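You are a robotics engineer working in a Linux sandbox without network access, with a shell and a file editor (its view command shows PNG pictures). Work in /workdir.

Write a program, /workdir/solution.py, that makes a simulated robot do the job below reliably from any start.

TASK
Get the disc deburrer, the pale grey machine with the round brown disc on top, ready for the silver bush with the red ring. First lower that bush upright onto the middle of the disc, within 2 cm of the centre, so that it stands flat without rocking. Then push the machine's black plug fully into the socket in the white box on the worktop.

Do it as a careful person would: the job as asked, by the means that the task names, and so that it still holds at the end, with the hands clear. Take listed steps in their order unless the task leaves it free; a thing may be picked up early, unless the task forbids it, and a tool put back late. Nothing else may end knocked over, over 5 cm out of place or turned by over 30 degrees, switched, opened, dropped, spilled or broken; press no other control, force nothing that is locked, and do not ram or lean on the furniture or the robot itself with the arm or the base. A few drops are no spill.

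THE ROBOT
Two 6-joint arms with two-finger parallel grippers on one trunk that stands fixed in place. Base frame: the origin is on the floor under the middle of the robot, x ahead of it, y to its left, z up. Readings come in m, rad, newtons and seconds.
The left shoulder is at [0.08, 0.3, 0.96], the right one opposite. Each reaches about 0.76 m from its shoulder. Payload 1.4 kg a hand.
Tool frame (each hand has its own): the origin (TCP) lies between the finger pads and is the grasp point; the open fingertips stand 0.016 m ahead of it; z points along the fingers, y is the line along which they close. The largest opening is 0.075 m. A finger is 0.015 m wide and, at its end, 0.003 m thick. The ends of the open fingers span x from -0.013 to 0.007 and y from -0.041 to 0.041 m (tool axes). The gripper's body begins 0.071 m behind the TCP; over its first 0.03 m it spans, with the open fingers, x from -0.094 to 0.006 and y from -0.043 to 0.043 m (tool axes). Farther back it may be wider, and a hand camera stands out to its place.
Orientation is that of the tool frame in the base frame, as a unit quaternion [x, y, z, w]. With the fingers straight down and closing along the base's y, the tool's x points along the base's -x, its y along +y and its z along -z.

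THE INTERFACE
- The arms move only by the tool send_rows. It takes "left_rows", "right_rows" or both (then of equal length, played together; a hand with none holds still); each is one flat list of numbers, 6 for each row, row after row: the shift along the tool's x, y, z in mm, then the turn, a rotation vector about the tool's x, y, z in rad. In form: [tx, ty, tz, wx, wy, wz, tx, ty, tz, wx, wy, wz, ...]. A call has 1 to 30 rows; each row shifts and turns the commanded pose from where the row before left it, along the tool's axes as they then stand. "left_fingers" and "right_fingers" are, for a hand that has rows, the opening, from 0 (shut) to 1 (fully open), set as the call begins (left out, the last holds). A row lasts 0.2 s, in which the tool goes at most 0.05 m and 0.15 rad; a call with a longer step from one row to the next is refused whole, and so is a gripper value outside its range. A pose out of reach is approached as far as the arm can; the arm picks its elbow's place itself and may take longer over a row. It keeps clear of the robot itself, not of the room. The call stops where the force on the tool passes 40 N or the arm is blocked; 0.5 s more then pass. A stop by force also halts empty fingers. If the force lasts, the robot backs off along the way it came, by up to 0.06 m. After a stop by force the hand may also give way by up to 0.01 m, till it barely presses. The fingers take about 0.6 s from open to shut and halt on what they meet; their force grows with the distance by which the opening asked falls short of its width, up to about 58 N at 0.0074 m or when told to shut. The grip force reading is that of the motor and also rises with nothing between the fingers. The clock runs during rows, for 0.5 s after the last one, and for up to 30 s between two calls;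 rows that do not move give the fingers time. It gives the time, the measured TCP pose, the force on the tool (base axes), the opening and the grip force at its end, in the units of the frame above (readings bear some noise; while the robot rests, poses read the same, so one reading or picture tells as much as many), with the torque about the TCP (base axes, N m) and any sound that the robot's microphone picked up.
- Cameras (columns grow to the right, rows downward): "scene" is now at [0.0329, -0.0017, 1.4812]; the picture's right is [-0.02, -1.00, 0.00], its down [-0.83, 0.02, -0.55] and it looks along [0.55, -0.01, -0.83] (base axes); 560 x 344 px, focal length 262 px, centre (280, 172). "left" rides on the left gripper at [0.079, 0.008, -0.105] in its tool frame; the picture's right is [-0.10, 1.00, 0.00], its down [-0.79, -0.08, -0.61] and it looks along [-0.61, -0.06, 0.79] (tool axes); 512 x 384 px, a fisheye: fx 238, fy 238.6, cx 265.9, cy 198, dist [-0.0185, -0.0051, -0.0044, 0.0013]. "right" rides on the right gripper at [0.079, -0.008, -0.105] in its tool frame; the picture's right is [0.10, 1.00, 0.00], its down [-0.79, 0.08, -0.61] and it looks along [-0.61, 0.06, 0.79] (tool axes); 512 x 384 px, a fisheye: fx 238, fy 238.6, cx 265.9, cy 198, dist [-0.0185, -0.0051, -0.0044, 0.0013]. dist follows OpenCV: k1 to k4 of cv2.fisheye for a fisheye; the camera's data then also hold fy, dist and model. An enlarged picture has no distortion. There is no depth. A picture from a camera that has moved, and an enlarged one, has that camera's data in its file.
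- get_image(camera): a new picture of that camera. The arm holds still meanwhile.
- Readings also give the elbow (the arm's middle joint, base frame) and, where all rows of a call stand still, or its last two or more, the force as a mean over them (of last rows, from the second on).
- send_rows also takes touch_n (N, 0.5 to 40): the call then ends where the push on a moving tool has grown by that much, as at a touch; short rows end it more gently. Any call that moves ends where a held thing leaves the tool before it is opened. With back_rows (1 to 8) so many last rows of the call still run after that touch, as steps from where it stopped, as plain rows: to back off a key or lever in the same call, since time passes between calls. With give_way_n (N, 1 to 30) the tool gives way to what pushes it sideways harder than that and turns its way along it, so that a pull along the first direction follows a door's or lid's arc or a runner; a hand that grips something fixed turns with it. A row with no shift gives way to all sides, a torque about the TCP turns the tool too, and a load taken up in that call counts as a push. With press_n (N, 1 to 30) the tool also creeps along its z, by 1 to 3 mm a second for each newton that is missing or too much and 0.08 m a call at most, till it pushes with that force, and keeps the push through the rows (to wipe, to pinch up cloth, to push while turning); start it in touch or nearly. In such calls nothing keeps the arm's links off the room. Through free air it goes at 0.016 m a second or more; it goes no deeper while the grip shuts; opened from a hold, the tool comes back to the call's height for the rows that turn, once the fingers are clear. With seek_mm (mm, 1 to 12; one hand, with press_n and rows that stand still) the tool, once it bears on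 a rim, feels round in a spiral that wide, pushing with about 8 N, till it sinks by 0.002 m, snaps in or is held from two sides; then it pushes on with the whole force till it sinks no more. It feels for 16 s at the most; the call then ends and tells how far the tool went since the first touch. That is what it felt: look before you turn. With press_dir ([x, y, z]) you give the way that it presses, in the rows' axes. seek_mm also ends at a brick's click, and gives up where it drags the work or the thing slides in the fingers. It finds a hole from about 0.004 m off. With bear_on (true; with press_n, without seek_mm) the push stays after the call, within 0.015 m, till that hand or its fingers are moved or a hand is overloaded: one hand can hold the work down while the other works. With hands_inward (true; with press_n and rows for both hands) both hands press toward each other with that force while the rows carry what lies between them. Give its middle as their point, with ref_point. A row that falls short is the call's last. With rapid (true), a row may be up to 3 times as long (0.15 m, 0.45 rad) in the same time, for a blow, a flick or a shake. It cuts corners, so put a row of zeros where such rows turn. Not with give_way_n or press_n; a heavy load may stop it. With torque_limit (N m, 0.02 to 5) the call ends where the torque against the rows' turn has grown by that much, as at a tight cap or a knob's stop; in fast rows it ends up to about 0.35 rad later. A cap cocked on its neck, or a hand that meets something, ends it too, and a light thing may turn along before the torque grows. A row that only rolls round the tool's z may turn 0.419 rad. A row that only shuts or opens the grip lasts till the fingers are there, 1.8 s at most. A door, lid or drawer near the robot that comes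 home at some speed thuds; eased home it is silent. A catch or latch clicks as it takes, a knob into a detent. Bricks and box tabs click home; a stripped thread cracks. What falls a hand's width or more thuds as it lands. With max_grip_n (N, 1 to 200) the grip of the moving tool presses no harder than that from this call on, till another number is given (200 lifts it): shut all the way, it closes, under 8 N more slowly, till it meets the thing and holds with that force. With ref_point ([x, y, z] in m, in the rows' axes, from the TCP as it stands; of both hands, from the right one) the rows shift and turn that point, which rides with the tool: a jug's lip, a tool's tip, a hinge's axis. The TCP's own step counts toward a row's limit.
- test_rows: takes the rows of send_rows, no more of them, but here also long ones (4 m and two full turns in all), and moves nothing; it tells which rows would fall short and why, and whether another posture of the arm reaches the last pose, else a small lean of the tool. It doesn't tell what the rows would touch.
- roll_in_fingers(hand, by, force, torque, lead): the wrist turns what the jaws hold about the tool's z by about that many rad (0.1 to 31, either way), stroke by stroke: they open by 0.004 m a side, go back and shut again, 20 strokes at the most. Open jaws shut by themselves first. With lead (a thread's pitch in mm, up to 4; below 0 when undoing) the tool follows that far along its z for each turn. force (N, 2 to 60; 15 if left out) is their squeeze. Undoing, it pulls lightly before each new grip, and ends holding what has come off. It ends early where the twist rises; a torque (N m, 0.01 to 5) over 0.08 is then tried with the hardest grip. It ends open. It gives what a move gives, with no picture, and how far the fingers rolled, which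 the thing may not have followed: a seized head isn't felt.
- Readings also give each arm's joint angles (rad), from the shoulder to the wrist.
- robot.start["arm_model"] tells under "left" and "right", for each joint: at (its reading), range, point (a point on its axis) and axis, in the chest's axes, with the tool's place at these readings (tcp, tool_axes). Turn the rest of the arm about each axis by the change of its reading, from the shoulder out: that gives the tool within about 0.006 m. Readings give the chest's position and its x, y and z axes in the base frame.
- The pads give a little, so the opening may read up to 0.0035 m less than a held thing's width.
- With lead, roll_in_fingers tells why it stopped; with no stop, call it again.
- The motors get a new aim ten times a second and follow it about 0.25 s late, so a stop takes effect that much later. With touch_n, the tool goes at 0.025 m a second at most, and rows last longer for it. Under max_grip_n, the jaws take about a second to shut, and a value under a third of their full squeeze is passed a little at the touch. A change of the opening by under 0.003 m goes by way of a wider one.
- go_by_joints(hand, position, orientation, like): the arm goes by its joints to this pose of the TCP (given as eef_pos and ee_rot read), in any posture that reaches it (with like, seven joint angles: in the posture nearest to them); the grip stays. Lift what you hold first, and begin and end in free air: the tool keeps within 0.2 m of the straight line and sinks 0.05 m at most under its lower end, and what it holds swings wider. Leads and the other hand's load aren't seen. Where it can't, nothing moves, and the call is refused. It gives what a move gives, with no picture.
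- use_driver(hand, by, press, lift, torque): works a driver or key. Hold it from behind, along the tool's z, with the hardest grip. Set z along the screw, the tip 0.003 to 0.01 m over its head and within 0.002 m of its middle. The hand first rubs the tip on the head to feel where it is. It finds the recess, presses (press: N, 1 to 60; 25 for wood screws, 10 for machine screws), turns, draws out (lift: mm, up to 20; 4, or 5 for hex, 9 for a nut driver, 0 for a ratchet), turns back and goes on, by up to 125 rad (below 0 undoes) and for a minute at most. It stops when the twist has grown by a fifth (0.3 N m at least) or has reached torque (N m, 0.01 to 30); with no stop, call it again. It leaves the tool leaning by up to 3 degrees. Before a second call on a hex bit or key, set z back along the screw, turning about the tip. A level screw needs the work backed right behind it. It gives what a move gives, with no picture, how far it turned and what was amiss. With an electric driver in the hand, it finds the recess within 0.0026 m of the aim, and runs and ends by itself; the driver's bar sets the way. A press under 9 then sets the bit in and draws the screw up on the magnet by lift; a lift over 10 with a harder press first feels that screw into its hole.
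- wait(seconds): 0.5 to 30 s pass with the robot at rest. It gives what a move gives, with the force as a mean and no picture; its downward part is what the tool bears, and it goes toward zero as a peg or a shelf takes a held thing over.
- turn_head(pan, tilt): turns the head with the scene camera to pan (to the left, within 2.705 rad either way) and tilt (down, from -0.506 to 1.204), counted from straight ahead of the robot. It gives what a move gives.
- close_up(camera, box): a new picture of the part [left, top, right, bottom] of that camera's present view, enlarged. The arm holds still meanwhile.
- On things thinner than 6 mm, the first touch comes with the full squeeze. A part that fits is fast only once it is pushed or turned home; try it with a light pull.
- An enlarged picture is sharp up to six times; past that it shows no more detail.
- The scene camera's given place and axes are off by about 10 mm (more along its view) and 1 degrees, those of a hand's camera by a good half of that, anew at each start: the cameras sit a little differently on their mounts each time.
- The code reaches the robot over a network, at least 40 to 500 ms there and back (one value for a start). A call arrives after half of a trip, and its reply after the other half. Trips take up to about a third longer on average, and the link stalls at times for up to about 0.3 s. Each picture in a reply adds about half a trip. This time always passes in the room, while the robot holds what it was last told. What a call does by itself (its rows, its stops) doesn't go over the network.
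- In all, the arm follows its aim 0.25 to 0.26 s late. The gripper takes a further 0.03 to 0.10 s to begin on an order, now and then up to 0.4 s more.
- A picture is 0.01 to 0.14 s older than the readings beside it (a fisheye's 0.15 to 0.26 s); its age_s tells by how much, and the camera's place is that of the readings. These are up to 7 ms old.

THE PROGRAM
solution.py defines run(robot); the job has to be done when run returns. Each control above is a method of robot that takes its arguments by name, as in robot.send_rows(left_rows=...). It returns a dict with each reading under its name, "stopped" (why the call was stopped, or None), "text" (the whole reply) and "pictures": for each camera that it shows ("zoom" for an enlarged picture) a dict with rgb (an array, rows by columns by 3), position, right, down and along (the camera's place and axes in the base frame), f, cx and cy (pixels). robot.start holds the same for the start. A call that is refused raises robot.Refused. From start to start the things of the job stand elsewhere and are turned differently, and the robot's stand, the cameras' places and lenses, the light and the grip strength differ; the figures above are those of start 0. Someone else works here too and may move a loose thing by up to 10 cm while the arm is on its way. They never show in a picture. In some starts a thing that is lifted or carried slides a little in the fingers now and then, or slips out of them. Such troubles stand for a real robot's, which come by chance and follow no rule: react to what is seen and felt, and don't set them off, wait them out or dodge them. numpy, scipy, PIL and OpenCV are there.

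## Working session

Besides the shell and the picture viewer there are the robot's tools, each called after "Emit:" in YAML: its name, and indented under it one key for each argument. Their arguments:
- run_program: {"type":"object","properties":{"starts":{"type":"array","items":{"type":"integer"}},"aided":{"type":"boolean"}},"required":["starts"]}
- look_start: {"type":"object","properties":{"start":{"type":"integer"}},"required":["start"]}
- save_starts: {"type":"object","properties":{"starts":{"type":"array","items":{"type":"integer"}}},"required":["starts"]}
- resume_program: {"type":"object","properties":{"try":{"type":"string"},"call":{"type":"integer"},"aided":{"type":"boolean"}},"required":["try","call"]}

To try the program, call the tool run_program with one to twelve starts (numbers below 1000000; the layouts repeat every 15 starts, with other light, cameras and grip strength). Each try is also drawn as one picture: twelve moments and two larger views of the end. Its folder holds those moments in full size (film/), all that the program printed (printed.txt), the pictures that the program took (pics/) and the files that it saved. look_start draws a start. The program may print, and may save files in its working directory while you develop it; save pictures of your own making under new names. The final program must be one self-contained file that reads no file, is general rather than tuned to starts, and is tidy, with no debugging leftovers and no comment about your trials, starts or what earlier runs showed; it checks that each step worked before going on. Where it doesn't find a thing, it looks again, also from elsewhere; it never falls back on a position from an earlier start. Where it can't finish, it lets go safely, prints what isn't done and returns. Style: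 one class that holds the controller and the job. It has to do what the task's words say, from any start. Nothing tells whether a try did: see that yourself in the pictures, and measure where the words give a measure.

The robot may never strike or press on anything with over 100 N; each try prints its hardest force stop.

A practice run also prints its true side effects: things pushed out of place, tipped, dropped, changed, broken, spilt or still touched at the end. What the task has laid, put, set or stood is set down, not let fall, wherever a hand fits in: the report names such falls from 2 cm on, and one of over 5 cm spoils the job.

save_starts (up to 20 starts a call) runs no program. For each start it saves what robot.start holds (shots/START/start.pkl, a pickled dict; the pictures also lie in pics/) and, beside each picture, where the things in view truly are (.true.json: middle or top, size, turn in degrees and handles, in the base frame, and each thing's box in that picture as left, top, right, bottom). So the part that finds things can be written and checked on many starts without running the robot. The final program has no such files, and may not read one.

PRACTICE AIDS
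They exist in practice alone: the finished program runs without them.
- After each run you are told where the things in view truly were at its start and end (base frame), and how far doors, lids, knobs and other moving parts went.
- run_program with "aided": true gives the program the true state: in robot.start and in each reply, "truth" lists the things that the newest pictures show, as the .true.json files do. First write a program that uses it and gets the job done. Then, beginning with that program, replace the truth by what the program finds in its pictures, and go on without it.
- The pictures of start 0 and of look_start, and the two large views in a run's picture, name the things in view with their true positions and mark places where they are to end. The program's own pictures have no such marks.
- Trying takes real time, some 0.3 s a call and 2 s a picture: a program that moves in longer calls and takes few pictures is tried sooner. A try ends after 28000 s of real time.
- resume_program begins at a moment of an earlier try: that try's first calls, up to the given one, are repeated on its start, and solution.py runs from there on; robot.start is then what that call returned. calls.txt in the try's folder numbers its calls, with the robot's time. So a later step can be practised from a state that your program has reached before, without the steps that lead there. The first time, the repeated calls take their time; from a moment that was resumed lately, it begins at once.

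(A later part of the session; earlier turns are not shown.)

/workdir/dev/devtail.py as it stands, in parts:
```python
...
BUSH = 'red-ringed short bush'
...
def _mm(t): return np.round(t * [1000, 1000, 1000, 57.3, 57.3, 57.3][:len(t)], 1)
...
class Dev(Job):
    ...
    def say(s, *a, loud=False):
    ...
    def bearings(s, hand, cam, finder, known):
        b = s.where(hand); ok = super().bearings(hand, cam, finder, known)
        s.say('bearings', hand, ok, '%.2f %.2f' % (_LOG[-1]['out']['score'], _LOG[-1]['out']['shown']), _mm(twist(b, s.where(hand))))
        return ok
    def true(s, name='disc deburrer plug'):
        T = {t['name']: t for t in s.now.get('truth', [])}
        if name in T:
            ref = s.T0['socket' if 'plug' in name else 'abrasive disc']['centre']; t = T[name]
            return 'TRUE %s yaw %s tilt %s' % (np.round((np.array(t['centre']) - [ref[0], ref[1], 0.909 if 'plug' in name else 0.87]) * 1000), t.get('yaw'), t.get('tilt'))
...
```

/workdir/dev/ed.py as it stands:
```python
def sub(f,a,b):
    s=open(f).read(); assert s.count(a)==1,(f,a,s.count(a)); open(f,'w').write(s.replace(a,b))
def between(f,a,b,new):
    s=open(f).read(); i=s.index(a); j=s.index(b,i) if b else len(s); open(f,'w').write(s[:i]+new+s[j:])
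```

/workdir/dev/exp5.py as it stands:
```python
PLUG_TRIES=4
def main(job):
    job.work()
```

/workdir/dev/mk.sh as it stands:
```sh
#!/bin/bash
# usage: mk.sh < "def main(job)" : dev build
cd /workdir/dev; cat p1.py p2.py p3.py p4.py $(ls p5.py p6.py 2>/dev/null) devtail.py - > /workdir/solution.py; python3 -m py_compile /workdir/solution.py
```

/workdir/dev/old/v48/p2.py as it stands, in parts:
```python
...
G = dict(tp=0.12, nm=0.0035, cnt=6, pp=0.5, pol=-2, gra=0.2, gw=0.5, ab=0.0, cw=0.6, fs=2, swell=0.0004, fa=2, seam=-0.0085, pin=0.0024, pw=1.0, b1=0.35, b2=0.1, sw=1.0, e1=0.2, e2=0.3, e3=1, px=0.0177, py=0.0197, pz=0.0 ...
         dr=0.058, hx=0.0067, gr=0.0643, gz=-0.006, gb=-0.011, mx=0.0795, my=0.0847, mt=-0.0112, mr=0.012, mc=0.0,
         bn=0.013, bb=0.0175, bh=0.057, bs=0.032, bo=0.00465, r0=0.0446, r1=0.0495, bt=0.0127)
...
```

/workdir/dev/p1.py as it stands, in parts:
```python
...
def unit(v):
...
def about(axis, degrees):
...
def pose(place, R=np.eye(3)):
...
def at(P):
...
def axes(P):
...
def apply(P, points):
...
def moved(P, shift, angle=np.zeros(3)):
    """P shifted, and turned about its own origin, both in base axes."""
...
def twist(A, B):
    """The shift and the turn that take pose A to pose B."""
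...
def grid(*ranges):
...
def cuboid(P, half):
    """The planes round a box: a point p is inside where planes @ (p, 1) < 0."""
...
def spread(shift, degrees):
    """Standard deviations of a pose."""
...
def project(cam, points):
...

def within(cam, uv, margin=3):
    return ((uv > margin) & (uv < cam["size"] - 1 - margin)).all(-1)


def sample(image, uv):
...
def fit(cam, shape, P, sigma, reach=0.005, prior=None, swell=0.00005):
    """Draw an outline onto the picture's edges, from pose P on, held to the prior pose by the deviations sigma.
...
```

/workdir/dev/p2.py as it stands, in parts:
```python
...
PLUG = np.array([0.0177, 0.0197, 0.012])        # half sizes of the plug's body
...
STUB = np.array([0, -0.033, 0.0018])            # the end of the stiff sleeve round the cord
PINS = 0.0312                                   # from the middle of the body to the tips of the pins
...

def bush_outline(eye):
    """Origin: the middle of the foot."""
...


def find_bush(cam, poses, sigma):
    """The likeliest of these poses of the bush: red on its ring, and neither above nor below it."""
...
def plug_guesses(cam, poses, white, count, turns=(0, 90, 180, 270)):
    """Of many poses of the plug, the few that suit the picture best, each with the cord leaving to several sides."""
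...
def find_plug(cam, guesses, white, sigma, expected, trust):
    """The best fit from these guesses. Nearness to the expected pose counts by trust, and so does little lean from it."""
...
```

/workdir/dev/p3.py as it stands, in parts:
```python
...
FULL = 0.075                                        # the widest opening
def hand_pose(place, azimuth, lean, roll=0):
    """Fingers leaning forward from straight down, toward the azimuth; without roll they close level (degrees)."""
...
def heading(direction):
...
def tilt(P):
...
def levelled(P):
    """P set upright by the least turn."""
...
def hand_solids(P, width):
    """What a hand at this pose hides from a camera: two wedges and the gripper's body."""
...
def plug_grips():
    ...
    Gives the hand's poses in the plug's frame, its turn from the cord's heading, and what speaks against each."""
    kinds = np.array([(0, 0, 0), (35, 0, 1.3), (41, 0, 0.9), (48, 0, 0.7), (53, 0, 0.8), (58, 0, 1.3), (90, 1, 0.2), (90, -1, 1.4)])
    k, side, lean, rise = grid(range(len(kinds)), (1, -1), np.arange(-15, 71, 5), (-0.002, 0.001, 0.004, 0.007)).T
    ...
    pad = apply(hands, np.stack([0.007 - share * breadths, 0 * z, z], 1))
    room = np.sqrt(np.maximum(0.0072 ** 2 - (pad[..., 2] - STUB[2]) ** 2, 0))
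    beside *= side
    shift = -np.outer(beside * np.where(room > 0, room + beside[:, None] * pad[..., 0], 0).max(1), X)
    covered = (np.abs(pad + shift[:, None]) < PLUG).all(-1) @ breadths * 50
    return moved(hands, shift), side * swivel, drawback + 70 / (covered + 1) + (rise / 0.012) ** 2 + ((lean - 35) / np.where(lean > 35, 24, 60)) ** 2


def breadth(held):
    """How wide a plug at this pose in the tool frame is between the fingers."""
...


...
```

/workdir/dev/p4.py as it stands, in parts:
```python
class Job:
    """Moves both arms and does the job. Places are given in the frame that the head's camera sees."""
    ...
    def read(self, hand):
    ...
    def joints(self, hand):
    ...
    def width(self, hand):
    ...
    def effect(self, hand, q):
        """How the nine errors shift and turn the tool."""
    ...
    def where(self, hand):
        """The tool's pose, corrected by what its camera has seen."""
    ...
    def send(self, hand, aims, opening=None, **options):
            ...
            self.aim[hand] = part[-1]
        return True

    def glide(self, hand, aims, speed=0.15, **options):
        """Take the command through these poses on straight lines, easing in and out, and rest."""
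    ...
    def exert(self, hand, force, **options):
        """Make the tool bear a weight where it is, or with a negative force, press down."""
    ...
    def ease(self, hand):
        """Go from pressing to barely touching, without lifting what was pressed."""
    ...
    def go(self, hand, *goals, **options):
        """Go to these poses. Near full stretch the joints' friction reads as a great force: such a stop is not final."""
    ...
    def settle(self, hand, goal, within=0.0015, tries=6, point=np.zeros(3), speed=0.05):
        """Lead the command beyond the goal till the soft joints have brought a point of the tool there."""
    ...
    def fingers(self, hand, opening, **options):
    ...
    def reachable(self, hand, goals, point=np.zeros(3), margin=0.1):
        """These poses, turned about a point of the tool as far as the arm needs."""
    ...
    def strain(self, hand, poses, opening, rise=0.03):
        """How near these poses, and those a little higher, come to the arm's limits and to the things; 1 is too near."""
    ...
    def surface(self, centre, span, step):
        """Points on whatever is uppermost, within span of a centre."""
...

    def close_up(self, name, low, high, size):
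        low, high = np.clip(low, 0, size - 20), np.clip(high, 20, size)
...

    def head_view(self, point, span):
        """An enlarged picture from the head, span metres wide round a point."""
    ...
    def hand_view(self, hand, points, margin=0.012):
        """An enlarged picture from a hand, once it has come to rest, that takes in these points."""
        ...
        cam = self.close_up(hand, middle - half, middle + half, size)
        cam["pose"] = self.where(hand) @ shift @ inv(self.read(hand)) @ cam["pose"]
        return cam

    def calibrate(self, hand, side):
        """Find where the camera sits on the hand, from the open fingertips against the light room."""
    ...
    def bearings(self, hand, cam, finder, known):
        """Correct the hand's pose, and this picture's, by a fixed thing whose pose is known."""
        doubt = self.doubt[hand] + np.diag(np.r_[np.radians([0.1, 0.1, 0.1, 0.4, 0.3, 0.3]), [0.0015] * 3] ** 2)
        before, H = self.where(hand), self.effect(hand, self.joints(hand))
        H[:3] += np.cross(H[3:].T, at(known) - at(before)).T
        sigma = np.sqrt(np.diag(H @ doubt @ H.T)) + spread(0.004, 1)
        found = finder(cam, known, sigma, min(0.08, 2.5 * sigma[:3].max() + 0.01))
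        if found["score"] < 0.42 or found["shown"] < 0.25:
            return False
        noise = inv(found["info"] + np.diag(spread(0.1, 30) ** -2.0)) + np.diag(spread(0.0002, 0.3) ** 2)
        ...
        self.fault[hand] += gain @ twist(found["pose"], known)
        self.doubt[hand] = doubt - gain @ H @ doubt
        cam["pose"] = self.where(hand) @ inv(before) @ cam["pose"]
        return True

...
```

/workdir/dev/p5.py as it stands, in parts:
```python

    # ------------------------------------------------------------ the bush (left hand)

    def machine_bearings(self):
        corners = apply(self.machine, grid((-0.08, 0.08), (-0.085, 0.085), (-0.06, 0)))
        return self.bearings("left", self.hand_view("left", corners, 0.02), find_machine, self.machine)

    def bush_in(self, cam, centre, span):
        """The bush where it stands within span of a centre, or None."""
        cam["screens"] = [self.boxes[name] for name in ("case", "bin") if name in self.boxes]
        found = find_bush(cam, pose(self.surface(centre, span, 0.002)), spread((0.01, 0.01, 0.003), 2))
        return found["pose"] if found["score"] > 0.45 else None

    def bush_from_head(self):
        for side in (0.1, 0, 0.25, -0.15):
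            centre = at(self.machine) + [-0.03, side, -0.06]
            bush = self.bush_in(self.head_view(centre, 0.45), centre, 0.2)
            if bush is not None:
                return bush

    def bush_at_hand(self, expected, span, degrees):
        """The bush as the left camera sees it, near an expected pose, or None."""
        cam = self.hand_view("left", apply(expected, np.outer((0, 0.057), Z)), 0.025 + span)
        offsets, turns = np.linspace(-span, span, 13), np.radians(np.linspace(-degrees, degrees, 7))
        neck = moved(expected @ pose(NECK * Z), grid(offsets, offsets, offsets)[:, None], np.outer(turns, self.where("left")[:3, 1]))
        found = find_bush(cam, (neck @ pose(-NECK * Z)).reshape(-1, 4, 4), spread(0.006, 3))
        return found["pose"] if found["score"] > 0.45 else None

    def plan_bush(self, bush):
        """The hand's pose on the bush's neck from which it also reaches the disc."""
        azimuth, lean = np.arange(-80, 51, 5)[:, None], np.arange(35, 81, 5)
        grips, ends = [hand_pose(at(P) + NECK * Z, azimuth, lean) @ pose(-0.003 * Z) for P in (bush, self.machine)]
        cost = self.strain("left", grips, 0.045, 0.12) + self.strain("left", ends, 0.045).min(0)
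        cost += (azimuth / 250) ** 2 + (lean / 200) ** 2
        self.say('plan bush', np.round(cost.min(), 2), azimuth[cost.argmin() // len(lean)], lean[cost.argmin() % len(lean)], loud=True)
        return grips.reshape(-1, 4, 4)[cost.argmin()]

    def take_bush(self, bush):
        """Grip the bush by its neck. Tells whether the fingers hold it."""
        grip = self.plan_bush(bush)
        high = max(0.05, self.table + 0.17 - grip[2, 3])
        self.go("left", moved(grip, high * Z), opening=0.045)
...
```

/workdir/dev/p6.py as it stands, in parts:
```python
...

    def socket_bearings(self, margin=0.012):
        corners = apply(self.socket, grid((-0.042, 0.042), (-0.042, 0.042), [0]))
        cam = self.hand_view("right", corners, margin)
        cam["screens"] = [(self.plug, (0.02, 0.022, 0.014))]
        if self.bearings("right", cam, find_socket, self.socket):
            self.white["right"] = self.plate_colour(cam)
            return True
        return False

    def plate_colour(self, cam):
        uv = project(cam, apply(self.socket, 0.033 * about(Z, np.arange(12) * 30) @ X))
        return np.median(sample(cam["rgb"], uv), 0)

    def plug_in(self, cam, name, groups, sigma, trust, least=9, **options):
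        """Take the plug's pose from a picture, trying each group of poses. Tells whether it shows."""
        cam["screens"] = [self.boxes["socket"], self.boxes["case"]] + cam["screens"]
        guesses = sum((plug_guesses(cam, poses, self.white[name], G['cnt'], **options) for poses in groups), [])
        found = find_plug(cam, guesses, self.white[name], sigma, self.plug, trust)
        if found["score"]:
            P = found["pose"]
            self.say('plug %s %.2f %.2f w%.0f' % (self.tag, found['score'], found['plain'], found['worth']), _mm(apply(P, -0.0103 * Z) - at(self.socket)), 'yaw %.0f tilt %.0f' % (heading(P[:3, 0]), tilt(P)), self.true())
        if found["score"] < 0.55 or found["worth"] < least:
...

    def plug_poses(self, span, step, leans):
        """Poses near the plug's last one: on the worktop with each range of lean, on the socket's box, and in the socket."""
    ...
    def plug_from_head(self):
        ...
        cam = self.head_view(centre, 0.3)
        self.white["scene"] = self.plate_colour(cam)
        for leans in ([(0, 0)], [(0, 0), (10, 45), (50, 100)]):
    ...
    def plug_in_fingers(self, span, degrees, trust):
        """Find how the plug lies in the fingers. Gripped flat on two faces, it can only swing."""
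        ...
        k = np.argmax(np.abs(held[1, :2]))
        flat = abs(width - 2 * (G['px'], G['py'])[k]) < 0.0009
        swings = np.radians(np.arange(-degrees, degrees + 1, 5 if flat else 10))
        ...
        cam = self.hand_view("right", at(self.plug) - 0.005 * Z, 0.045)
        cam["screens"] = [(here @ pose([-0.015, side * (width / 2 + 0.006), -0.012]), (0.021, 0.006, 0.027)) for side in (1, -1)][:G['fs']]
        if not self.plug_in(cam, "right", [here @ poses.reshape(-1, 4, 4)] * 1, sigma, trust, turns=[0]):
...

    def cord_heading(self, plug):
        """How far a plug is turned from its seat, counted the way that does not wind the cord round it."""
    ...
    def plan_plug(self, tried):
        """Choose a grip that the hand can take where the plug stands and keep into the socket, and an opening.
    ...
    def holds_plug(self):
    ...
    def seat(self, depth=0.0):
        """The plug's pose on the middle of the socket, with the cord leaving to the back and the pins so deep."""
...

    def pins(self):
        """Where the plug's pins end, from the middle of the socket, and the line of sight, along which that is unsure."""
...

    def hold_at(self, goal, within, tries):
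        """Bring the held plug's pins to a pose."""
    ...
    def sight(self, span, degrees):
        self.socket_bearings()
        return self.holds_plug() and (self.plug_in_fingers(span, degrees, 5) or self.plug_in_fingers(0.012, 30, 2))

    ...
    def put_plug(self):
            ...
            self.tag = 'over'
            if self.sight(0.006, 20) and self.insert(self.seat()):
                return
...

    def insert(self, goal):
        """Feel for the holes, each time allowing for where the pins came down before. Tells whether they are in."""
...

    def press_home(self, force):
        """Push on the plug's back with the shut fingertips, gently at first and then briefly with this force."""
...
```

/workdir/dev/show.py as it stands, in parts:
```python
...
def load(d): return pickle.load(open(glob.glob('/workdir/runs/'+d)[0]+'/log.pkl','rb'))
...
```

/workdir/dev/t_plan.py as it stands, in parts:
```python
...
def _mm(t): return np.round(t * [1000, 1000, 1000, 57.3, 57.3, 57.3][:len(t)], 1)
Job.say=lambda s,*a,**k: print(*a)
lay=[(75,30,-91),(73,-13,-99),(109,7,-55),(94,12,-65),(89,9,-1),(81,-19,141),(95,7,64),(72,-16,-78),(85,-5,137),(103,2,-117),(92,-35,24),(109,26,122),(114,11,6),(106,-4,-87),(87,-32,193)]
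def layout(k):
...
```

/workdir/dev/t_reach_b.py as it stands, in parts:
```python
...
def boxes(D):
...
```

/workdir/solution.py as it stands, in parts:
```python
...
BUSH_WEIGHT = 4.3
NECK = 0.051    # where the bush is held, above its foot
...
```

View /workdir/dev/t.png

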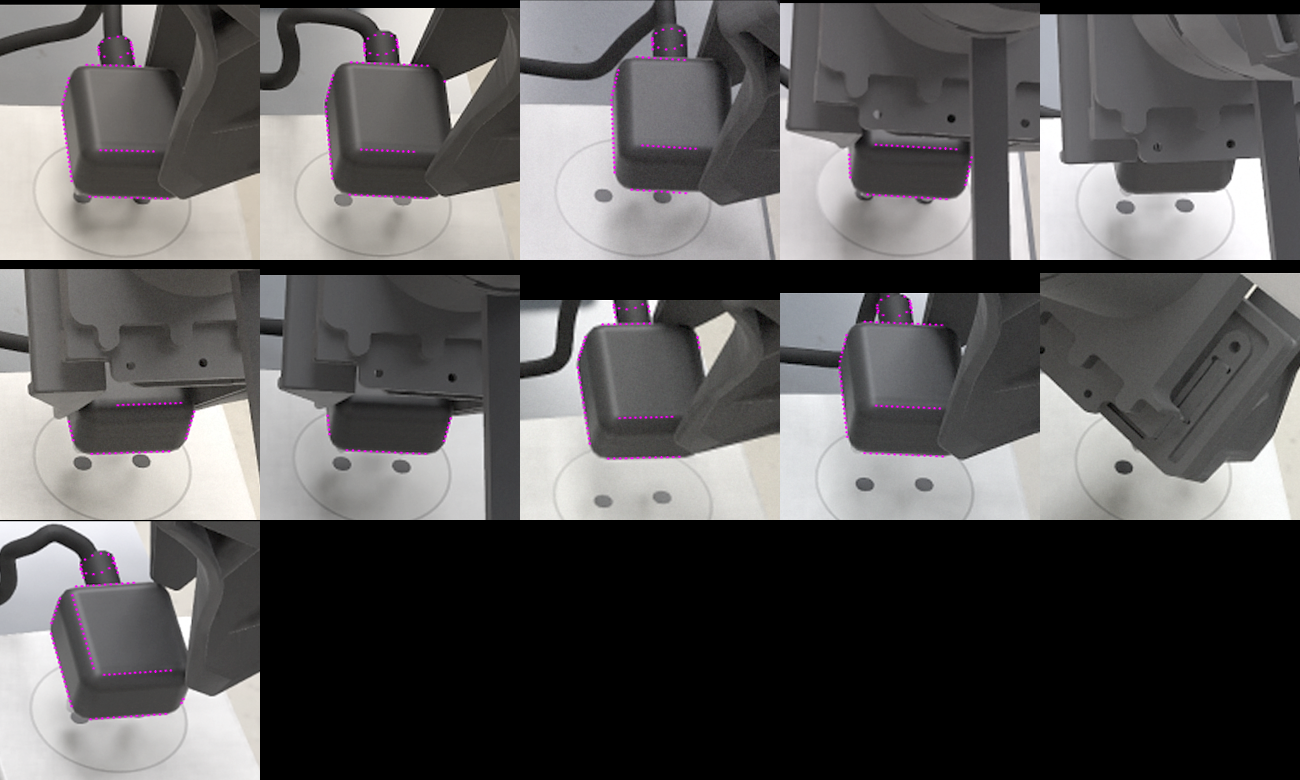

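```bash
cd /workdir/dev; python3 - <<'E'
from ed import *
# --- p4: screens
sub('p4.py','''        cam["pose"] = self.where(hand) @ shift @ inv(self.read(hand)) @ cam["pose"]
        return cam''','''        cam["pose"] = self.where(hand) @ shift @ inv(self.read(hand)) @ cam["pose"]
        cam["screens"] = hand_solids(self.where(hand), self.width(hand))[:2]
        return cam''')
sub('p4.py','''        cam["pose"] = self.where(hand) @ inv(before) @ cam["pose"]
        return True''','''        return True''')
sub('p4.py','''"""Correct the hand's pose, and this picture's, by a fixed thing whose pose is known."""''','''"""Correct the hand's pose by a fixed thing whose pose is known. Gives that thing's pose in the picture, or None."""''')
sub('p4.py','''        if found["score"] < 0.42 or found["shown"] < 0.25:
            return False''','''        if found["score"] < 0.42 or found["shown"] < 0.25:
            return None''')
sub('p4.py','''        self.doubt[hand] = doubt - gain @ H @ doubt
        return True''','''        self.doubt[hand] = doubt - gain @ H @ doubt
        return found["pose"]''')
sub('p4.py','''        before, H = self.where(hand), self.effect(hand, self.joints(hand))
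        H[:3] += np.cross(H[3:].T, at(known) - at(before)).T''','''        H = self.effect(hand, self.joints(hand))
        H[:3] += np.cross(H[3:].T, at(known) - at(self.where(hand))).T''')
sub('p4.py','''    def close_up(self, name''','''    def screens(self, *names):
        return [cuboid(*self.boxes[name]) for name in names if name in self.boxes]

    def close_up(self, name''')
sub('devtail.py',"s.say('bearings', hand, ok,","s.say('bearings', hand, ok is not None,")
# --- p6
between('p6.py','    def socket_bearings(','    def plug_poses(','''    def socket_bearings(self, margin=0.012):
        corners = apply(self.socket, grid((-0.042, 0.042), (-0.042, 0.042), [0]))
        cam = self.hand_view("right", corners, margin)
        cam["screens"].append(cuboid(self.plug, PLUG + 0.002))
        socket = self.bearings("right", cam, find_socket, self.socket)
        if socket is not None:
            self.white["right"] = plate_colour(cam, socket)
        return socket is not None

    def plug_in(self, cam, name, groups, sigma, trust, least=9, **options):
        """Take the plug's pose from a picture, trying each group of poses. Tells whether it shows."""
        cam["screens"] += self.screens("socket", "case")
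        guesses = sum((plug_guesses(cam, poses, self.white[name], 6, **options) for poses in groups), [])
        found = find_plug(cam, guesses, self.white[name], sigma, self.plug, trust)
        self.tell(found)  # dev
        if found["score"] < 0.55 or found["worth"] < least:
            return False
        self.plug, self.unsure = found["pose"], sightline(cam, found["pose"])
        return True

''')
sub('p6.py','self.white["scene"] = self.plate_colour(cam)','self.white["scene"] = plate_colour(cam, self.socket)')
sub('p2.py','def bush_outline(eye):','''def plate_colour(cam, socket):
    return np.percentile(sample(cam["rgb"], project(cam, apply(socket, 0.033 * about(Z, np.arange(12) * 30) @ X))), 65, 0)


def bush_outline(eye):''')
sub('p1.py','def within(cam','''def sightline(cam, P):
    """The covariance of a place taken from one picture, which is unsure along the line of sight."""
    line = unit(at(P) - at(cam["pose"]))
    return 0.0008 ** 2 * np.eye(3) + 0.005 ** 2 * np.outer(line, line)


def within(cam''')
sub('p6.py',"flat = abs(width - 2 * (G['px'], G['py'])[k]) < 0.0009","flat = abs(width - 2 * PLUG[k]) < 0.0009")
between('p6.py','        cam["screens"] = [(here @ pose([-0.015','    def cord_heading(','''        if not self.plug_in(cam, "right", [here @ poses.reshape(-1, 4, 4)], sigma, trust, turns=[0]):
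            return False
        self.say('held', _mm(twist(self.plug_held, inv(here) @ self.plug)), self.width('right'))  # dev
        self.plug_held = inv(here) @ self.plug
        return True

    def plug_across(self):
        """Where the hand does not hide the held plug from the head, better its pose by that second line of sight."""
        cam, here = self.head_view(at(self.plug), 0.15), self.where("right")
        cam["screens"] = hand_solids(here, self.width("right"))
        sigma, line = np.diag(spread(0, 2)), np.linalg.eigh(self.unsure)[1][:, -1]
        sigma[:3, :3] = np.linalg.cholesky(2 * self.unsure)
        guesses = moved(self.plug, np.outer(np.arange(-0.012, 0.013, 0.003), line))
        found = max((fit(cam, plug_outline, P, sigma, 0.002, self.plug, 0.0003) for P in guesses), key=merit)
        self.tell(found, 'across')  # dev
        if found["score"] > 0.6 and found["shown"] > 0.45:
            self.plug, self.plug_held = found["pose"], inv(here) @ found["pose"]
            self.unsure = inv(inv(self.unsure) + inv(sightline(cam, self.plug)))

''')
between('p6.py','    def pins(self):','    def hold_at(','''    def pins(self, known=()):
        """Where the plug's pins end, from the middle of the socket, given that they end at zero on the known axes."""
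        tips, known = apply(self.plug, -PINS * Z) - at(self.socket), list(known)
        return tips - self.unsure[:, known] @ inv(self.unsure[np.ix_(known, known)]) @ tips[known]

    def sunk(self):
        """How deep the pins are in the socket."""
        shift = self.pins((0, 1)) - self.pins()
        agrees = shift @ inv(self.unsure + 0.001 ** 2 * np.eye(3)) @ shift < 12
        return -self.pins((0, 1))[2] * (agrees and tilt(self.plug) < 18 and abs(self.cord_heading(self.plug)) < 15)

''')
sub('p6.py','''        return self.holds_plug() and (self.plug_in_fingers(span, degrees, 5) or self.plug_in_fingers(0.012, 30, 2))''','''        if not (self.holds_plug() and (self.plug_in_fingers(span, degrees, 5) or self.plug_in_fingers(0.012, 30, 2))):
            return False
        self.plug_across()
        return True''')
between('p6.py','    def insert(self, goal):','    def press_home(','''    def push(self, force):
        """Press the held plug down with a little twist to and fro, ease off and look. Tells whether it is still held."""
        self.exert("right", -force, speed=0.05)
        pins = pose(apply(self.read("right") @ self.plug_held, -PINS * Z))
        self.glide("right", pins @ pose(0 * Z, about(Z, np.array([5, -5, 0]))) @ inv(pins) @ self.aim["right"], 0.05)
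        self.ease("right")
        self.tag = 'pushed'  # dev
        seen = self.sight(0.003, 10)
        self.say('pushed', force, _mm(self.pins()), 'sunk %.1f' % (1000 * self.sunk()), self.true(), loud=True)  # dev
        return seen

    def insert(self):
        """Feel for the holes, each time allowing for where the pins came down before. Tells whether they are in."""
        allowance = 0 * X
        for _ in range(10):
            self.hold_at(moved(self.seat(), allowance + 0.005 * Z), (0.0015, 0.0015, 0.003), 4)
            self.tag = 'aim'  # dev
            if not self.sight(0.003, 10):
                return False
            self.hold_at(moved(self.seat(), allowance + 0.003 * Z), (0.001, 0.001, 0.003), 5)
            self.say('aimed', _mm(apply(self.where('right') @ self.plug_held, -PINS * Z) - at(self.socket)), self.true(), loud=True)  # dev
            self.glide("right", [moved(self.aim["right"], -0.005 * Z)], 0.02)
            if not self.push(10) or 0.0015 < self.sunk() < 0.006 and not self.push(16):
                return False
            if self.sunk() > 0.004:
                return True
            allowance = np.clip(allowance - 0.7 * self.pins([2]), -0.006, 0.006)
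            self.exert("right", 0)
            self.glide("right", [moved(self.aim["right"], 0.006 * Z)], 0.03)
        return False

''')
sub('p6.py','self.insert(self.seat())','self.insert()')
sub('devtail.py',"    def true(s,","""    def tell(s, found, tag=None):
        if found['score']:
            P = found['pose']
            s.say('plug %s %.2f %.2f w%.0f' % (tag or s.tag, found['score'], found['shown'], found.get('worth', 0)), _mm(apply(P, -0.0103 * Z) - at(s.socket)), 'yaw %.0f tilt %.0f' % (heading(P[:3, 0]), tilt(P)), s.true())
    def true(s,""")
# --- grips: keep clear above the stub too
sub('p3.py',"np.sqrt(np.maximum(0.0072 ** 2 - (pad[..., 2] - STUB[2]) ** 2, 0))","np.sqrt(np.maximum(0.0072 ** 2 - (pad[..., 2] - np.clip(pad[..., 2], STUB[2], 0.012)) ** 2, 0))")
sub('p3.py',"(58, 0, 1.3), ","(58, 0, 1.3), (64, 0, 2.2), (70, 0, 3.5), ")
sub('t_plan.py',"Job.say=","Job.tell=lambda *a: None\nJob.say=")
E
OMP_NUM_THREADS=1 python3 t_plan.py | sed -E 's/ +/ /g' | cut -c1-150
```

```text
 0 plan e -91 swivel 90 lean 40 h -4 yaw 12 roll -10 az 10 open 61 gap -1.9 short 0.0 seat 0.13 cost 1.81 [-22.9 0. 8.6] 26411
 1 plan e -99 swivel 90 lean 45 h -0 yaw 0 roll 5 az -9 open 53 gap 2.9 short 0.0 seat 3.03 cost 4.35 [-22.4 0. 11.2] 22622
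 2 plan e -55 swivel 90 lean 40 h -7 yaw 0 roll 0 az 34 open 51 gap 13.4 short 0.0 seat 0.21 cost 0.96 [-23.3 0. 5.6] 30248
 3 plan e -65 swivel 90 lean 40 h -4 yaw 0 roll -5 az 24 open 53 gap 9.8 short 0.0 seat 0.13 cost 1.13 [-22.9 0. 8.6] 29471
 4 plan e -1 swivel 0 lean 35 h -7 yaw 0 roll -5 az -2 open 49 gap 5.3 short 0.0 seat 0.20 cost 0.68 [-0. 3.4 5.9] 39415
 5 plan e 141 swivel -58 lean 55 h -8 yaw 0 roll 25 az 83 open 69 gap -9.9 short 0.0 seat 2.79 cost 8.53 [0.7 0.4 1.6] 14605
 6 plan e 64 swivel 0 lean 45 h -6 yaw 0 roll 5 az 63 open 49 gap 7.2 short 0.0 seat 0.19 cost 0.63 [-0. 4.2 5.2] 30109
 7 plan e -78 swivel 90 lean 40 h -4 yaw -6 roll -10 az 5 open 58 gap 2.4 short 0.0 seat 0.13 cost 1.49 [-22.9 0. 8.6] 27163
 8 plan e 137 swivel -0 lean 5 h -3 yaw -6 roll 10 az 132 open 55 gap 3.0 short 0.0 seat 0.18 cost 1.63 [-0. 0.5 13. ] 19657
 9 plan e -117 swivel 90 lean 25 h -5 yaw 0 roll -15 az -27 open 56 gap 7.1 short 0.0 seat 0.92 cost 2.61 [-25.2 0. 9.4] 22317
10 plan e 24 swivel -0 lean 30 h -8 yaw 0 roll 0 az 25 open 47 gap 18.0 short 0.0 seat 0.20 cost 0.46 [-0. 3. 6.2] 40668
11 plan e 122 swivel -53 lean 50 h -6 yaw 0 roll 10 az 68 open 68 gap 3.8 short 0.0 seat 0.56 cost 2.53 [0.6 0.5 4.6] 23428
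12 plan e 6 swivel -0 lean 40 h -7 yaw 0 roll -5 az 5 open 49 gap 9.0 short 0.0 seat 0.20 cost 0.70 [-0. 3.9 5.6] 39415
13 plan e -87 swivel 90 lean 45 h -6 yaw 0 roll 0 az 3 open 51 gap 11.0 short 0.0 seat 2.80 cost 3.56 [-22.6 0. 5.2] 24751
14 plan e 193 swivel -90 lean 15 h -9 yaw 0 roll 10 az 104 open 55 gap 9.8 short 0.0 seat 0.90 cost 2.61 [29.7 0. 6.8] 11011
2.0540425777435303
```

```bash
cd /workdir/dev; cat > t_plan2.py <<'E'
exec(open('/workdir/dev/t_plan.py').read().rsplit("if __name__",1)[0])
_g=plug_grips
for k in map(int,sys.argv[1].split(',')):
    for sw in map(int,sys.argv[2].split(',')):
        def plug_grips():
            a,b,c=_g(); u=b==sw; return a[u],b[u],c[u]
        job,e=layout(k); print('%2d'%k,end=' ')
        try: job.plan_plug([])
        except Exception as ex: print(sw,'none')
print(job.arm['right']['range'].round(2).tolist())
E
OMP_NUM_THREADS=1 python3 t_plan2.py 14,8 0,-53,-58,-64,-70 | sed -E 's/ +/ /g' | cut -c1-150
```

```text
14 0 none
14 plan e 193 swivel -53 lean 10 h -8 yaw 0 roll 15 az 141 open 69 gap -3.1 short 3.8 seat 0.75 cost 8.32 [-0.1 -0.1 8. ] 770
14 plan e 193 swivel -58 lean 5 h -8 yaw 0 roll 5 az 136 open 66 gap -0.8 short 0.0 seat 0.31 cost 3.29 [-0.1 -0. 8. ] 770
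14 plan e 193 swivel -64 lean 0 h -14 yaw 0 roll 5 az 130 open 65 gap -3.4 short 0.0 seat 0.36 cost 3.51 [0. 0. 2.] 792
14 plan e 193 swivel -70 lean 10 h -8 yaw 0 roll 10 az 124 open 65 gap 0.2 short 0.0 seat 0.15 cost 5.11 [0.2 0.1 8. ] 655
 8 plan e 137 swivel -0 lean 5 h -3 yaw -6 roll 10 az 132 open 55 gap 3.0 short 0.0 seat 0.18 cost 1.63 [-0. 0.5 13. ] 6336
 8 plan e 137 swivel -53 lean 40 h -7 yaw 0 roll 0 az 85 open 65 gap 1.1 short 0.0 seat 0.24 cost 1.49 [0.5 0.4 4.8] 770
 8 plan e 137 swivel -58 lean 35 h -8 yaw 0 roll 0 az 80 open 64 gap 1.2 short 0.0 seat 0.25 cost 1.90 [0.5 0.3 4.8] 770
 8 plan e 137 swivel -64 lean 30 h -9 yaw 0 roll 0 az 74 open 63 gap 2.0 short 0.0 seat 0.26 cost 2.86 [0.4 0.2 4.9] 792
 8 plan e 137 swivel -70 lean 30 h -9 yaw 0 roll 0 az 68 open 61 gap 3.5 short 0.0 seat 0.38 cost 4.20 [0.5 0.2 4.9] 655
[[-2.58, 3.02], [-1.54, 2.06], [0.03, 3.05], [-1.54, 1.54], [0.03, 3.11], [-2.06, 2.06]]
```

```bash
cd /workdir/dev; python3 - <<'E'
from ed import *
sub('p3.py',"< PLUG).all(-1) @ breadths * 50","< PLUG - 0.004).all(-1) @ breadths * 50")
sub('p3.py',"70 / (covered + 1)","40 / (covered + 1)")
open('p5.py','w').write('''
    # ------------------------------------------------------------ the bush (left hand)

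    def machine_bearings(self):
        corners = apply(self.machine, grid((-0.08, 0.08), (-0.085, 0.085), (-0.06, 0)))
        self.bearings("left", self.hand_view("left", corners, 0.02), find_machine, self.machine)

    def bush_from_head(self):
        """Search the worktop round the machine, with the hand aside."""
        for place, azimuth in (([-0.16, 0.32, 0.1], -35), ([-0.24, 0.42, 0.18], -35), ([-0.22, 0.14, 0.16], 0)):
            self.go("left", self.reachable("left", hand_pose(at(self.machine) + place, azimuth, 45)))
            self.tag = 'first'  # dev
            self.machine_bearings()
            for side in (0.1, 0.25, -0.1):
                centre = at(self.machine) + [-0.03, side, -0.06]
                cam = self.head_view(centre, 0.45)
                cam["screens"] = self.screens("case", "bin")
                found = find_bush(cam, pose(self.surface(centre, 0.2, 0.002)), spread((0.01, 0.01, 0.003), 2))
                if found["score"] > 0.45:
                    return found["pose"]
        raise RuntimeError("the bush is not to be seen")

    def bush_at_hand(self, expected, span, degrees):
        """The bush as the left camera sees it, near an expected pose, or None."""
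        cam = self.hand_view("left", apply(expected, np.outer((0, BUSH_HEIGHT), Z)), 0.025 + span)
        offsets, turns = np.linspace(-span, span, 13), np.radians(np.linspace(-degrees, degrees, 7))
        middle = pose(BUSH_HEIGHT / 2 * Z)
        poses = moved(expected @ middle, grid(offsets, offsets, offsets)[:, None], np.outer(turns, self.where("left")[:3, 1]))
        found = find_bush(cam, poses.reshape(-1, 4, 4) @ inv(middle), spread(0.006, 3))
        self.say('bush %.2f %.2f' % (found['score'], found['shown']))  # dev
        return found["pose"] if found["score"] > 0.45 else None

    def plan_bush(self, bush):
        """The hand's pose on the bush, as low as there is room for, from which it also reaches the disc."""
        height, azimuth, lean = np.meshgrid((0.025, 0.031, 0.049), np.arange(-80, 51, 5), np.arange(35, 81, 5), indexing="ij")
        grips, ends = [hand_pose(at(P) + height[..., None] * Z, azimuth, lean) @ pose(-0.003 * Z) for P in (bush, self.machine)]
        cost = self.strain("left", grips, 0.048, 0.12) + self.strain("left", ends, 0.048).min(1, keepdims=True)
        cost += (azimuth / 250) ** 2 + (lean / 200) ** 2 + (height - 0.025) / 0.02
        self.say('plan bush', np.round(cost.min(), 2), [v.flat[cost.argmin()] for v in (height, azimuth, lean)], loud=True)  # dev
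        return grips.reshape(-1, 4, 4)[cost.argmin()]

    def take_bush(self, bush):
        """Grip the bush. Tells whether the fingers hold it."""
        grip = self.plan_bush(bush)
        high = max(0.05, self.table + 0.16 - grip[2, 3])
        self.go("left", moved(grip, high * Z), opening=0.052)
        for rise, span in ((0.05, 0.014), (0.022, 0.008)):
            self.go("left", moved(grip, rise * Z), speed=0.08)
            self.settle("left", moved(grip, rise * Z), (0.002, 0.002, 0.004), 4)
            self.tag = 'rise %g' % rise  # dev
            seen = self.bush_at_hand(bush, span, 3)
            if seen is None:
                return False
            shift = apply(seen, BUSH_HEIGHT / 2 * Z) - apply(bush, BUSH_HEIGHT / 2 * Z)
            self.say('bush shift', _mm(shift), 'tilt %.1f' % tilt(seen), self.true(BUSH))  # dev
            bush, grip = moved(bush, shift), moved(grip, shift)
        self.settle("left", moved(grip, 0.012 * Z), (0.002, 0.002, 0.005), 3)
        self.settle("left", grip, 0.002)
        self.bush_held = inv(self.where("left")) @ bush
        self.fingers("left", 0)
        self.say('bush width %.1f' % (1000 * self.width('left')), self.true(BUSH), loud=True)  # dev
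        return self.holds_bush()

    def holds_bush(self):
        return 2 * NECK - 0.006 < self.width("left") < 2 * BARREL + 0.003

    def set_bush(self):
        """Carry the held bush over the machine and lower it onto the middle of the disc. Tells whether it got there."""
        here = self.where("left")
        bush, self.force["left"] = here @ self.bush_held, BUSH_WEIGHT
        if not self.go("left", moved(here, (self.machine[2, 3] + 0.03 - bush[2, 3]) * Z), speed=0.1):
            return False
        turns = np.arange(-100, 101, 5)
        for gap in (0.025, 0.012):
            self.tag = 'held %g' % gap  # dev
            bush = self.bush_at_hand(self.where("left") @ self.bush_held, 0.012, 20)
            if bush is None or not self.holds_bush():
                return False
            self.say('in hand', _mm(twist(self.where('left') @ self.bush_held, bush)), self.width('left'), self.true(BUSH), loud=True)  # dev
            self.bush_held = inv(self.where("left")) @ bush
            ends = pose(at(self.machine), about(Z, turns) @ axes(levelled(bush))) @ inv(self.bush_held)
            end = ends[np.argmin(self.strain("left", ends, FULL) + (turns / 300) ** 2)]
            if not self.go("left", moved(end, 0.03 * Z), speed=0.1):
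                return False
            self.settle("left", moved(end, gap * Z), 0.003, 3)
            self.machine_bearings()
            turns = np.zeros(1)
        self.settle("left", moved(end, 0.004 * Z), 0.002, 4)
        self.say('low', self.true(BUSH), self.now['left_ft_force'], loud=True)  # dev
        self.exert("left", -0.5, speed=0.03)
        for _ in range(4):
            before = self.where("left")[2, 3]
            self.say('down', _mm(twist(end, self.where('left'))), self.now['left_ft_force'])  # dev
            if not self.glide("left", [moved(self.aim["left"], -0.005 * Z)], 0.02):
                return False
            if before - self.where("left")[2, 3] < 0.001 and before < end[2, 3] + 0.004:
                break
        self.force["left"] = 0.0
        self.fingers("left", FULL)
        return True

    def let_go(self, hand, opening, rise):
        """Open the fingers and lift them clear."""
        self.fingers(hand, opening)
        self.go(hand, moved(self.where(hand), rise * Z - 0.015 * unit(self.where(hand)[:3, 2] * [1, 1, 0])), speed=0.08)

    def stand_bush(self):
        self.calibrate("left", 1)
        for _ in range(8):
            bush = self.bush_from_head()
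            self.say('bush from head', _mm(at(bush) - at(self.machine)), self.true(BUSH), loud=True)  # dev
            if norm(at(bush) - at(self.machine)) < 0.014 and tilt(bush) < 8:
                self.boxes["bush"] = (bush @ pose(BUSH_HEIGHT / 2 * Z), (BARREL, BARREL, BUSH_HEIGHT / 2))
                return
            if self.take_bush(bush) and self.set_bush():
                self.go("left", self.where("left") @ pose(-0.06 * Z), speed=0.08)
            else:
                self.say('failed', self.width('left'), self.true(BUSH), loud=True)  # dev
                self.let_go("left", 0.052, max(0.02, self.table + 0.18 - self.where("left")[2, 3]))
        raise RuntimeError("the bush does not stand on the middle of the disc")
''')
E
cat > t_pb.py <<'E'
exec(open('/workdir/dev/t_plan.py').read().rsplit("if __name__",1)[0])
for d in ['047_start%d'%k for k in (0,1,2,3,4,6)]+['048_start%d'%k for k in range(7,15)]:
    job=Job.__new__(Job); job.__dict__.update(load(d)['state']); job.now=job.last; job.boxes.pop('bush',None)
    off=np.array(job.T0['red-ringed short bush']['centre'])-job.T0['abrasive disc']['centre']; off[2]=-.096
    t=time.time(); print(d,_mm(off[:2]),end=' '); g=job.plan_bush(pose(at(job.machine)+off))
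print(time.time()-t, job.boxes['bin'][1], at(job.boxes['bin'][0])-at(job.machine))
E
OMP_NUM_THREADS=1 python3 t_pb.py | sed 's/np.float64//g;s/np.int64//g';  OMP_NUM_THREADS=1 python3 t_plan.py 0 1 8 9 14| sed -E 's/ +/ /g' | cut -c1-150
```

```text
047_start0 [-85. 123.] plan bush 0.31 [(0.025), (-45), (75)]
047_start1 [-86. 149.] plan bush 0.26 [(0.025), (0), (80)]
047_start2 [-39. 120.] plan bush 0.8 [(0.025), (-35), (65)]
047_start3 [-82. 157.] plan bush 0.27 [(0.025), (5), (80)]
047_start4 [-82. 147.] plan bush 0.27 [(0.025), (0), (80)]
047_start6 [-20. 139.] plan bush 0.43 [(0.025), (-5), (80)]
048_start7 [-41. 136.] plan bush 0.28 [(0.025), (-15), (80)]
048_start8 [-62. 130.] plan bush 0.31 [(0.025), (-25), (75)]
048_start9 [-56. 129.] plan bush 0.33 [(0.025), (-25), (75)]
048_start10 [-23. 127.] plan bush 0.47 [(0.025), (-20), (70)]
048_start11 [-86. 219.] plan bush 0.27 [(0.025), (0), (80)]
048_start12 [-73. 120.] plan bush 0.38 [(0.025), (-60), (55)]
048_start13 [-79. 148.] plan bush 0.28 [(0.025), (0), (80)]
048_start14 [-47. 163.] plan bush 0.27 [(0.025), (5), (80)]
0.2775099277496338 [0.1  0.06 0.04] [ 0.05  0.27 -0.05]
 0 plan e -91 swivel 90 lean 40 h -7 yaw 12 roll -10 az 10 open 61 gap -2.3 short 0.0 seat 0.21 cost 1.90 [-23.3 0. 5.6] 24063
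 1 plan e -99 swivel 90 lean 50 h -2 yaw 6 roll 0 az -3 open 55 gap 0.1 short 0.0 seat 2.79 cost 4.18 [-22.7 0. 7.9] 20117
 8 plan e 137 swivel 0 lean 5 h -3 yaw -6 roll 10 az 132 open 55 gap 3.0 short 0.0 seat 0.18 cost 1.60 [-0. 0.5 13. ] 17658
 9 plan e -117 swivel 90 lean 35 h -7 yaw 12 roll -10 az -15 open 61 gap 1.6 short 0.0 seat 1.06 cost 2.74 [-24.1 0. 5.9] 19889
14 plan e 193 swivel -90 lean 10 h -6 yaw 0 roll 10 az 104 open 55 gap 1.4 short 0.0 seat 0.17 cost 2.81 [-14.8 0. 9.9] 9012
1.6932458877563477
```

```bash
cd /workdir/dev; python3 - <<'E'
from ed import *
between('p3.py','def plug_grips():','def breadth(','''def plug_grips():
    """Ways to hold the plug: on its flanks, over a diagonal, or on its ends short of the cord's sleeve.
    Gives the hand's poses in the plug's frame, its turn from the cord's heading, and what speaks against each."""
    kinds = np.array([(0, 0), (35, 1.3), (41, 0.9), (48, 0.7), (53, 0.8), (58, 1.3), (64, 2.2), (70, 3.5), (90, 0.2)])
    k, side, lean, rise = grid(range(len(kinds)), (1, -1), np.arange(-15, 71, 5), (-0.002, 0.001, 0.004, 0.007)).T
    swivel, drawback = kinds[k.astype(int)].T
    hands = hand_pose(np.outer(rise, Z), side * swivel - 90, lean) @ pose(np.outer(np.where(swivel % 90, -0.001, -0.006), Z))
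    z, share = grid(np.linspace(0.016, -0.024, 41), np.linspace(0, 1, 21)).T
    breadths = 0.012 + 1.08 * (0.016 - z)
    pad = apply(hands, np.stack([0.007 - share * breadths, 0 * z, z], 1))
    room = np.sqrt(np.maximum(0.0072 ** 2 - (pad[..., 2] - np.clip(pad[..., 2], STUB[2], PLUG[2])) ** 2, 0))
    shift = -np.outer((swivel == 90) * side * np.where(room > 0, room + side[:, None] * pad[..., 0], 0).max(1), X)
    covered = (np.abs(pad + shift[:, None]) < PLUG - 0.004).all(-1) @ breadths * 50
    drawback += 40 / (covered + 1) + (rise / 0.012) ** 2 + ((lean - 35) / np.where(lean > 35, 24, 60)) ** 2
    return moved(hands, shift), side * swivel, drawback


''')
sub('p5.py',"(lean / 200) ** 2 + (height - 0.025) / 0.02","((lean - 45) / 45) ** 2 + (height - 0.025) / 0.02")
sub('p5.py',"np.arange(35, 81, 5)","np.arange(25, 71, 5)")
E
OMP_NUM_THREADS=1 python3 t_pb.py | sed 's/np.float64//g;s/np.int64//g';  OMP_NUM_THREADS=1 python3 t_plan.py 8 11 14| sed -E 's/ +/ /g' | cut -c1-150; bash mk.sh < exp5.py
```

```text
047_start0 [-85. 123.] plan bush 0.31 [(0.025), (-35), (50)]
047_start1 [-86. 149.] plan bush 0.35 [(0.025), (0), (60)]
047_start2 [-39. 120.] plan bush 0.89 [(0.025), (-40), (60)]
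047_start3 [-82. 157.] plan bush 0.29 [(0.025), (0), (50)]
047_start4 [-82. 147.] plan bush 0.29 [(0.025), (0), (50)]
047_start6 [-20. 139.] plan bush 0.56 [(0.025), (-5), (65)]
048_start7 [-41. 136.] plan bush 0.33 [(0.025), (-20), (55)]
048_start8 [-62. 130.] plan bush 0.32 [(0.025), (-45), (55)]
048_start9 [-56. 129.] plan bush 0.45 [(0.025), (-35), (65)]
048_start10 [-23. 127.] plan bush 0.66 [(0.025), (-20), (70)]
048_start11 [-86. 219.] plan bush 0.3 [(0.025), (0), (55)]
048_start12 [-73. 120.] plan bush 0.36 [(0.025), (-60), (55)]
048_start13 [-79. 148.] plan bush 0.41 [(0.025), (0), (65)]
048_start14 [-47. 163.] plan bush 0.31 [(0.025), (15), (55)]
0.3218038082122803 [0.1  0.06 0.04] [ 0.05  0.27 -0.05]
 8 plan e 137 swivel 0 lean 5 h -3 yaw -6 roll 10 az 132 open 55 gap 3.0 short 0.0 seat 0.18 cost 1.60 [-0. 0.5 13. ] 14158
11 plan e 122 swivel -53 lean 50 h -6 yaw 0 roll 10 az 68 open 68 gap 3.8 short 0.0 seat 0.56 cost 2.51 [0.6 0.5 4.6] 18121
14 plan e 193 swivel -58 lean 5 h -8 yaw 0 roll 5 az 136 open 66 gap -0.8 short 0.0 seat 0.31 cost 3.26 [-0.1 -0. 8. ] 5512
1.3379926681518555
```

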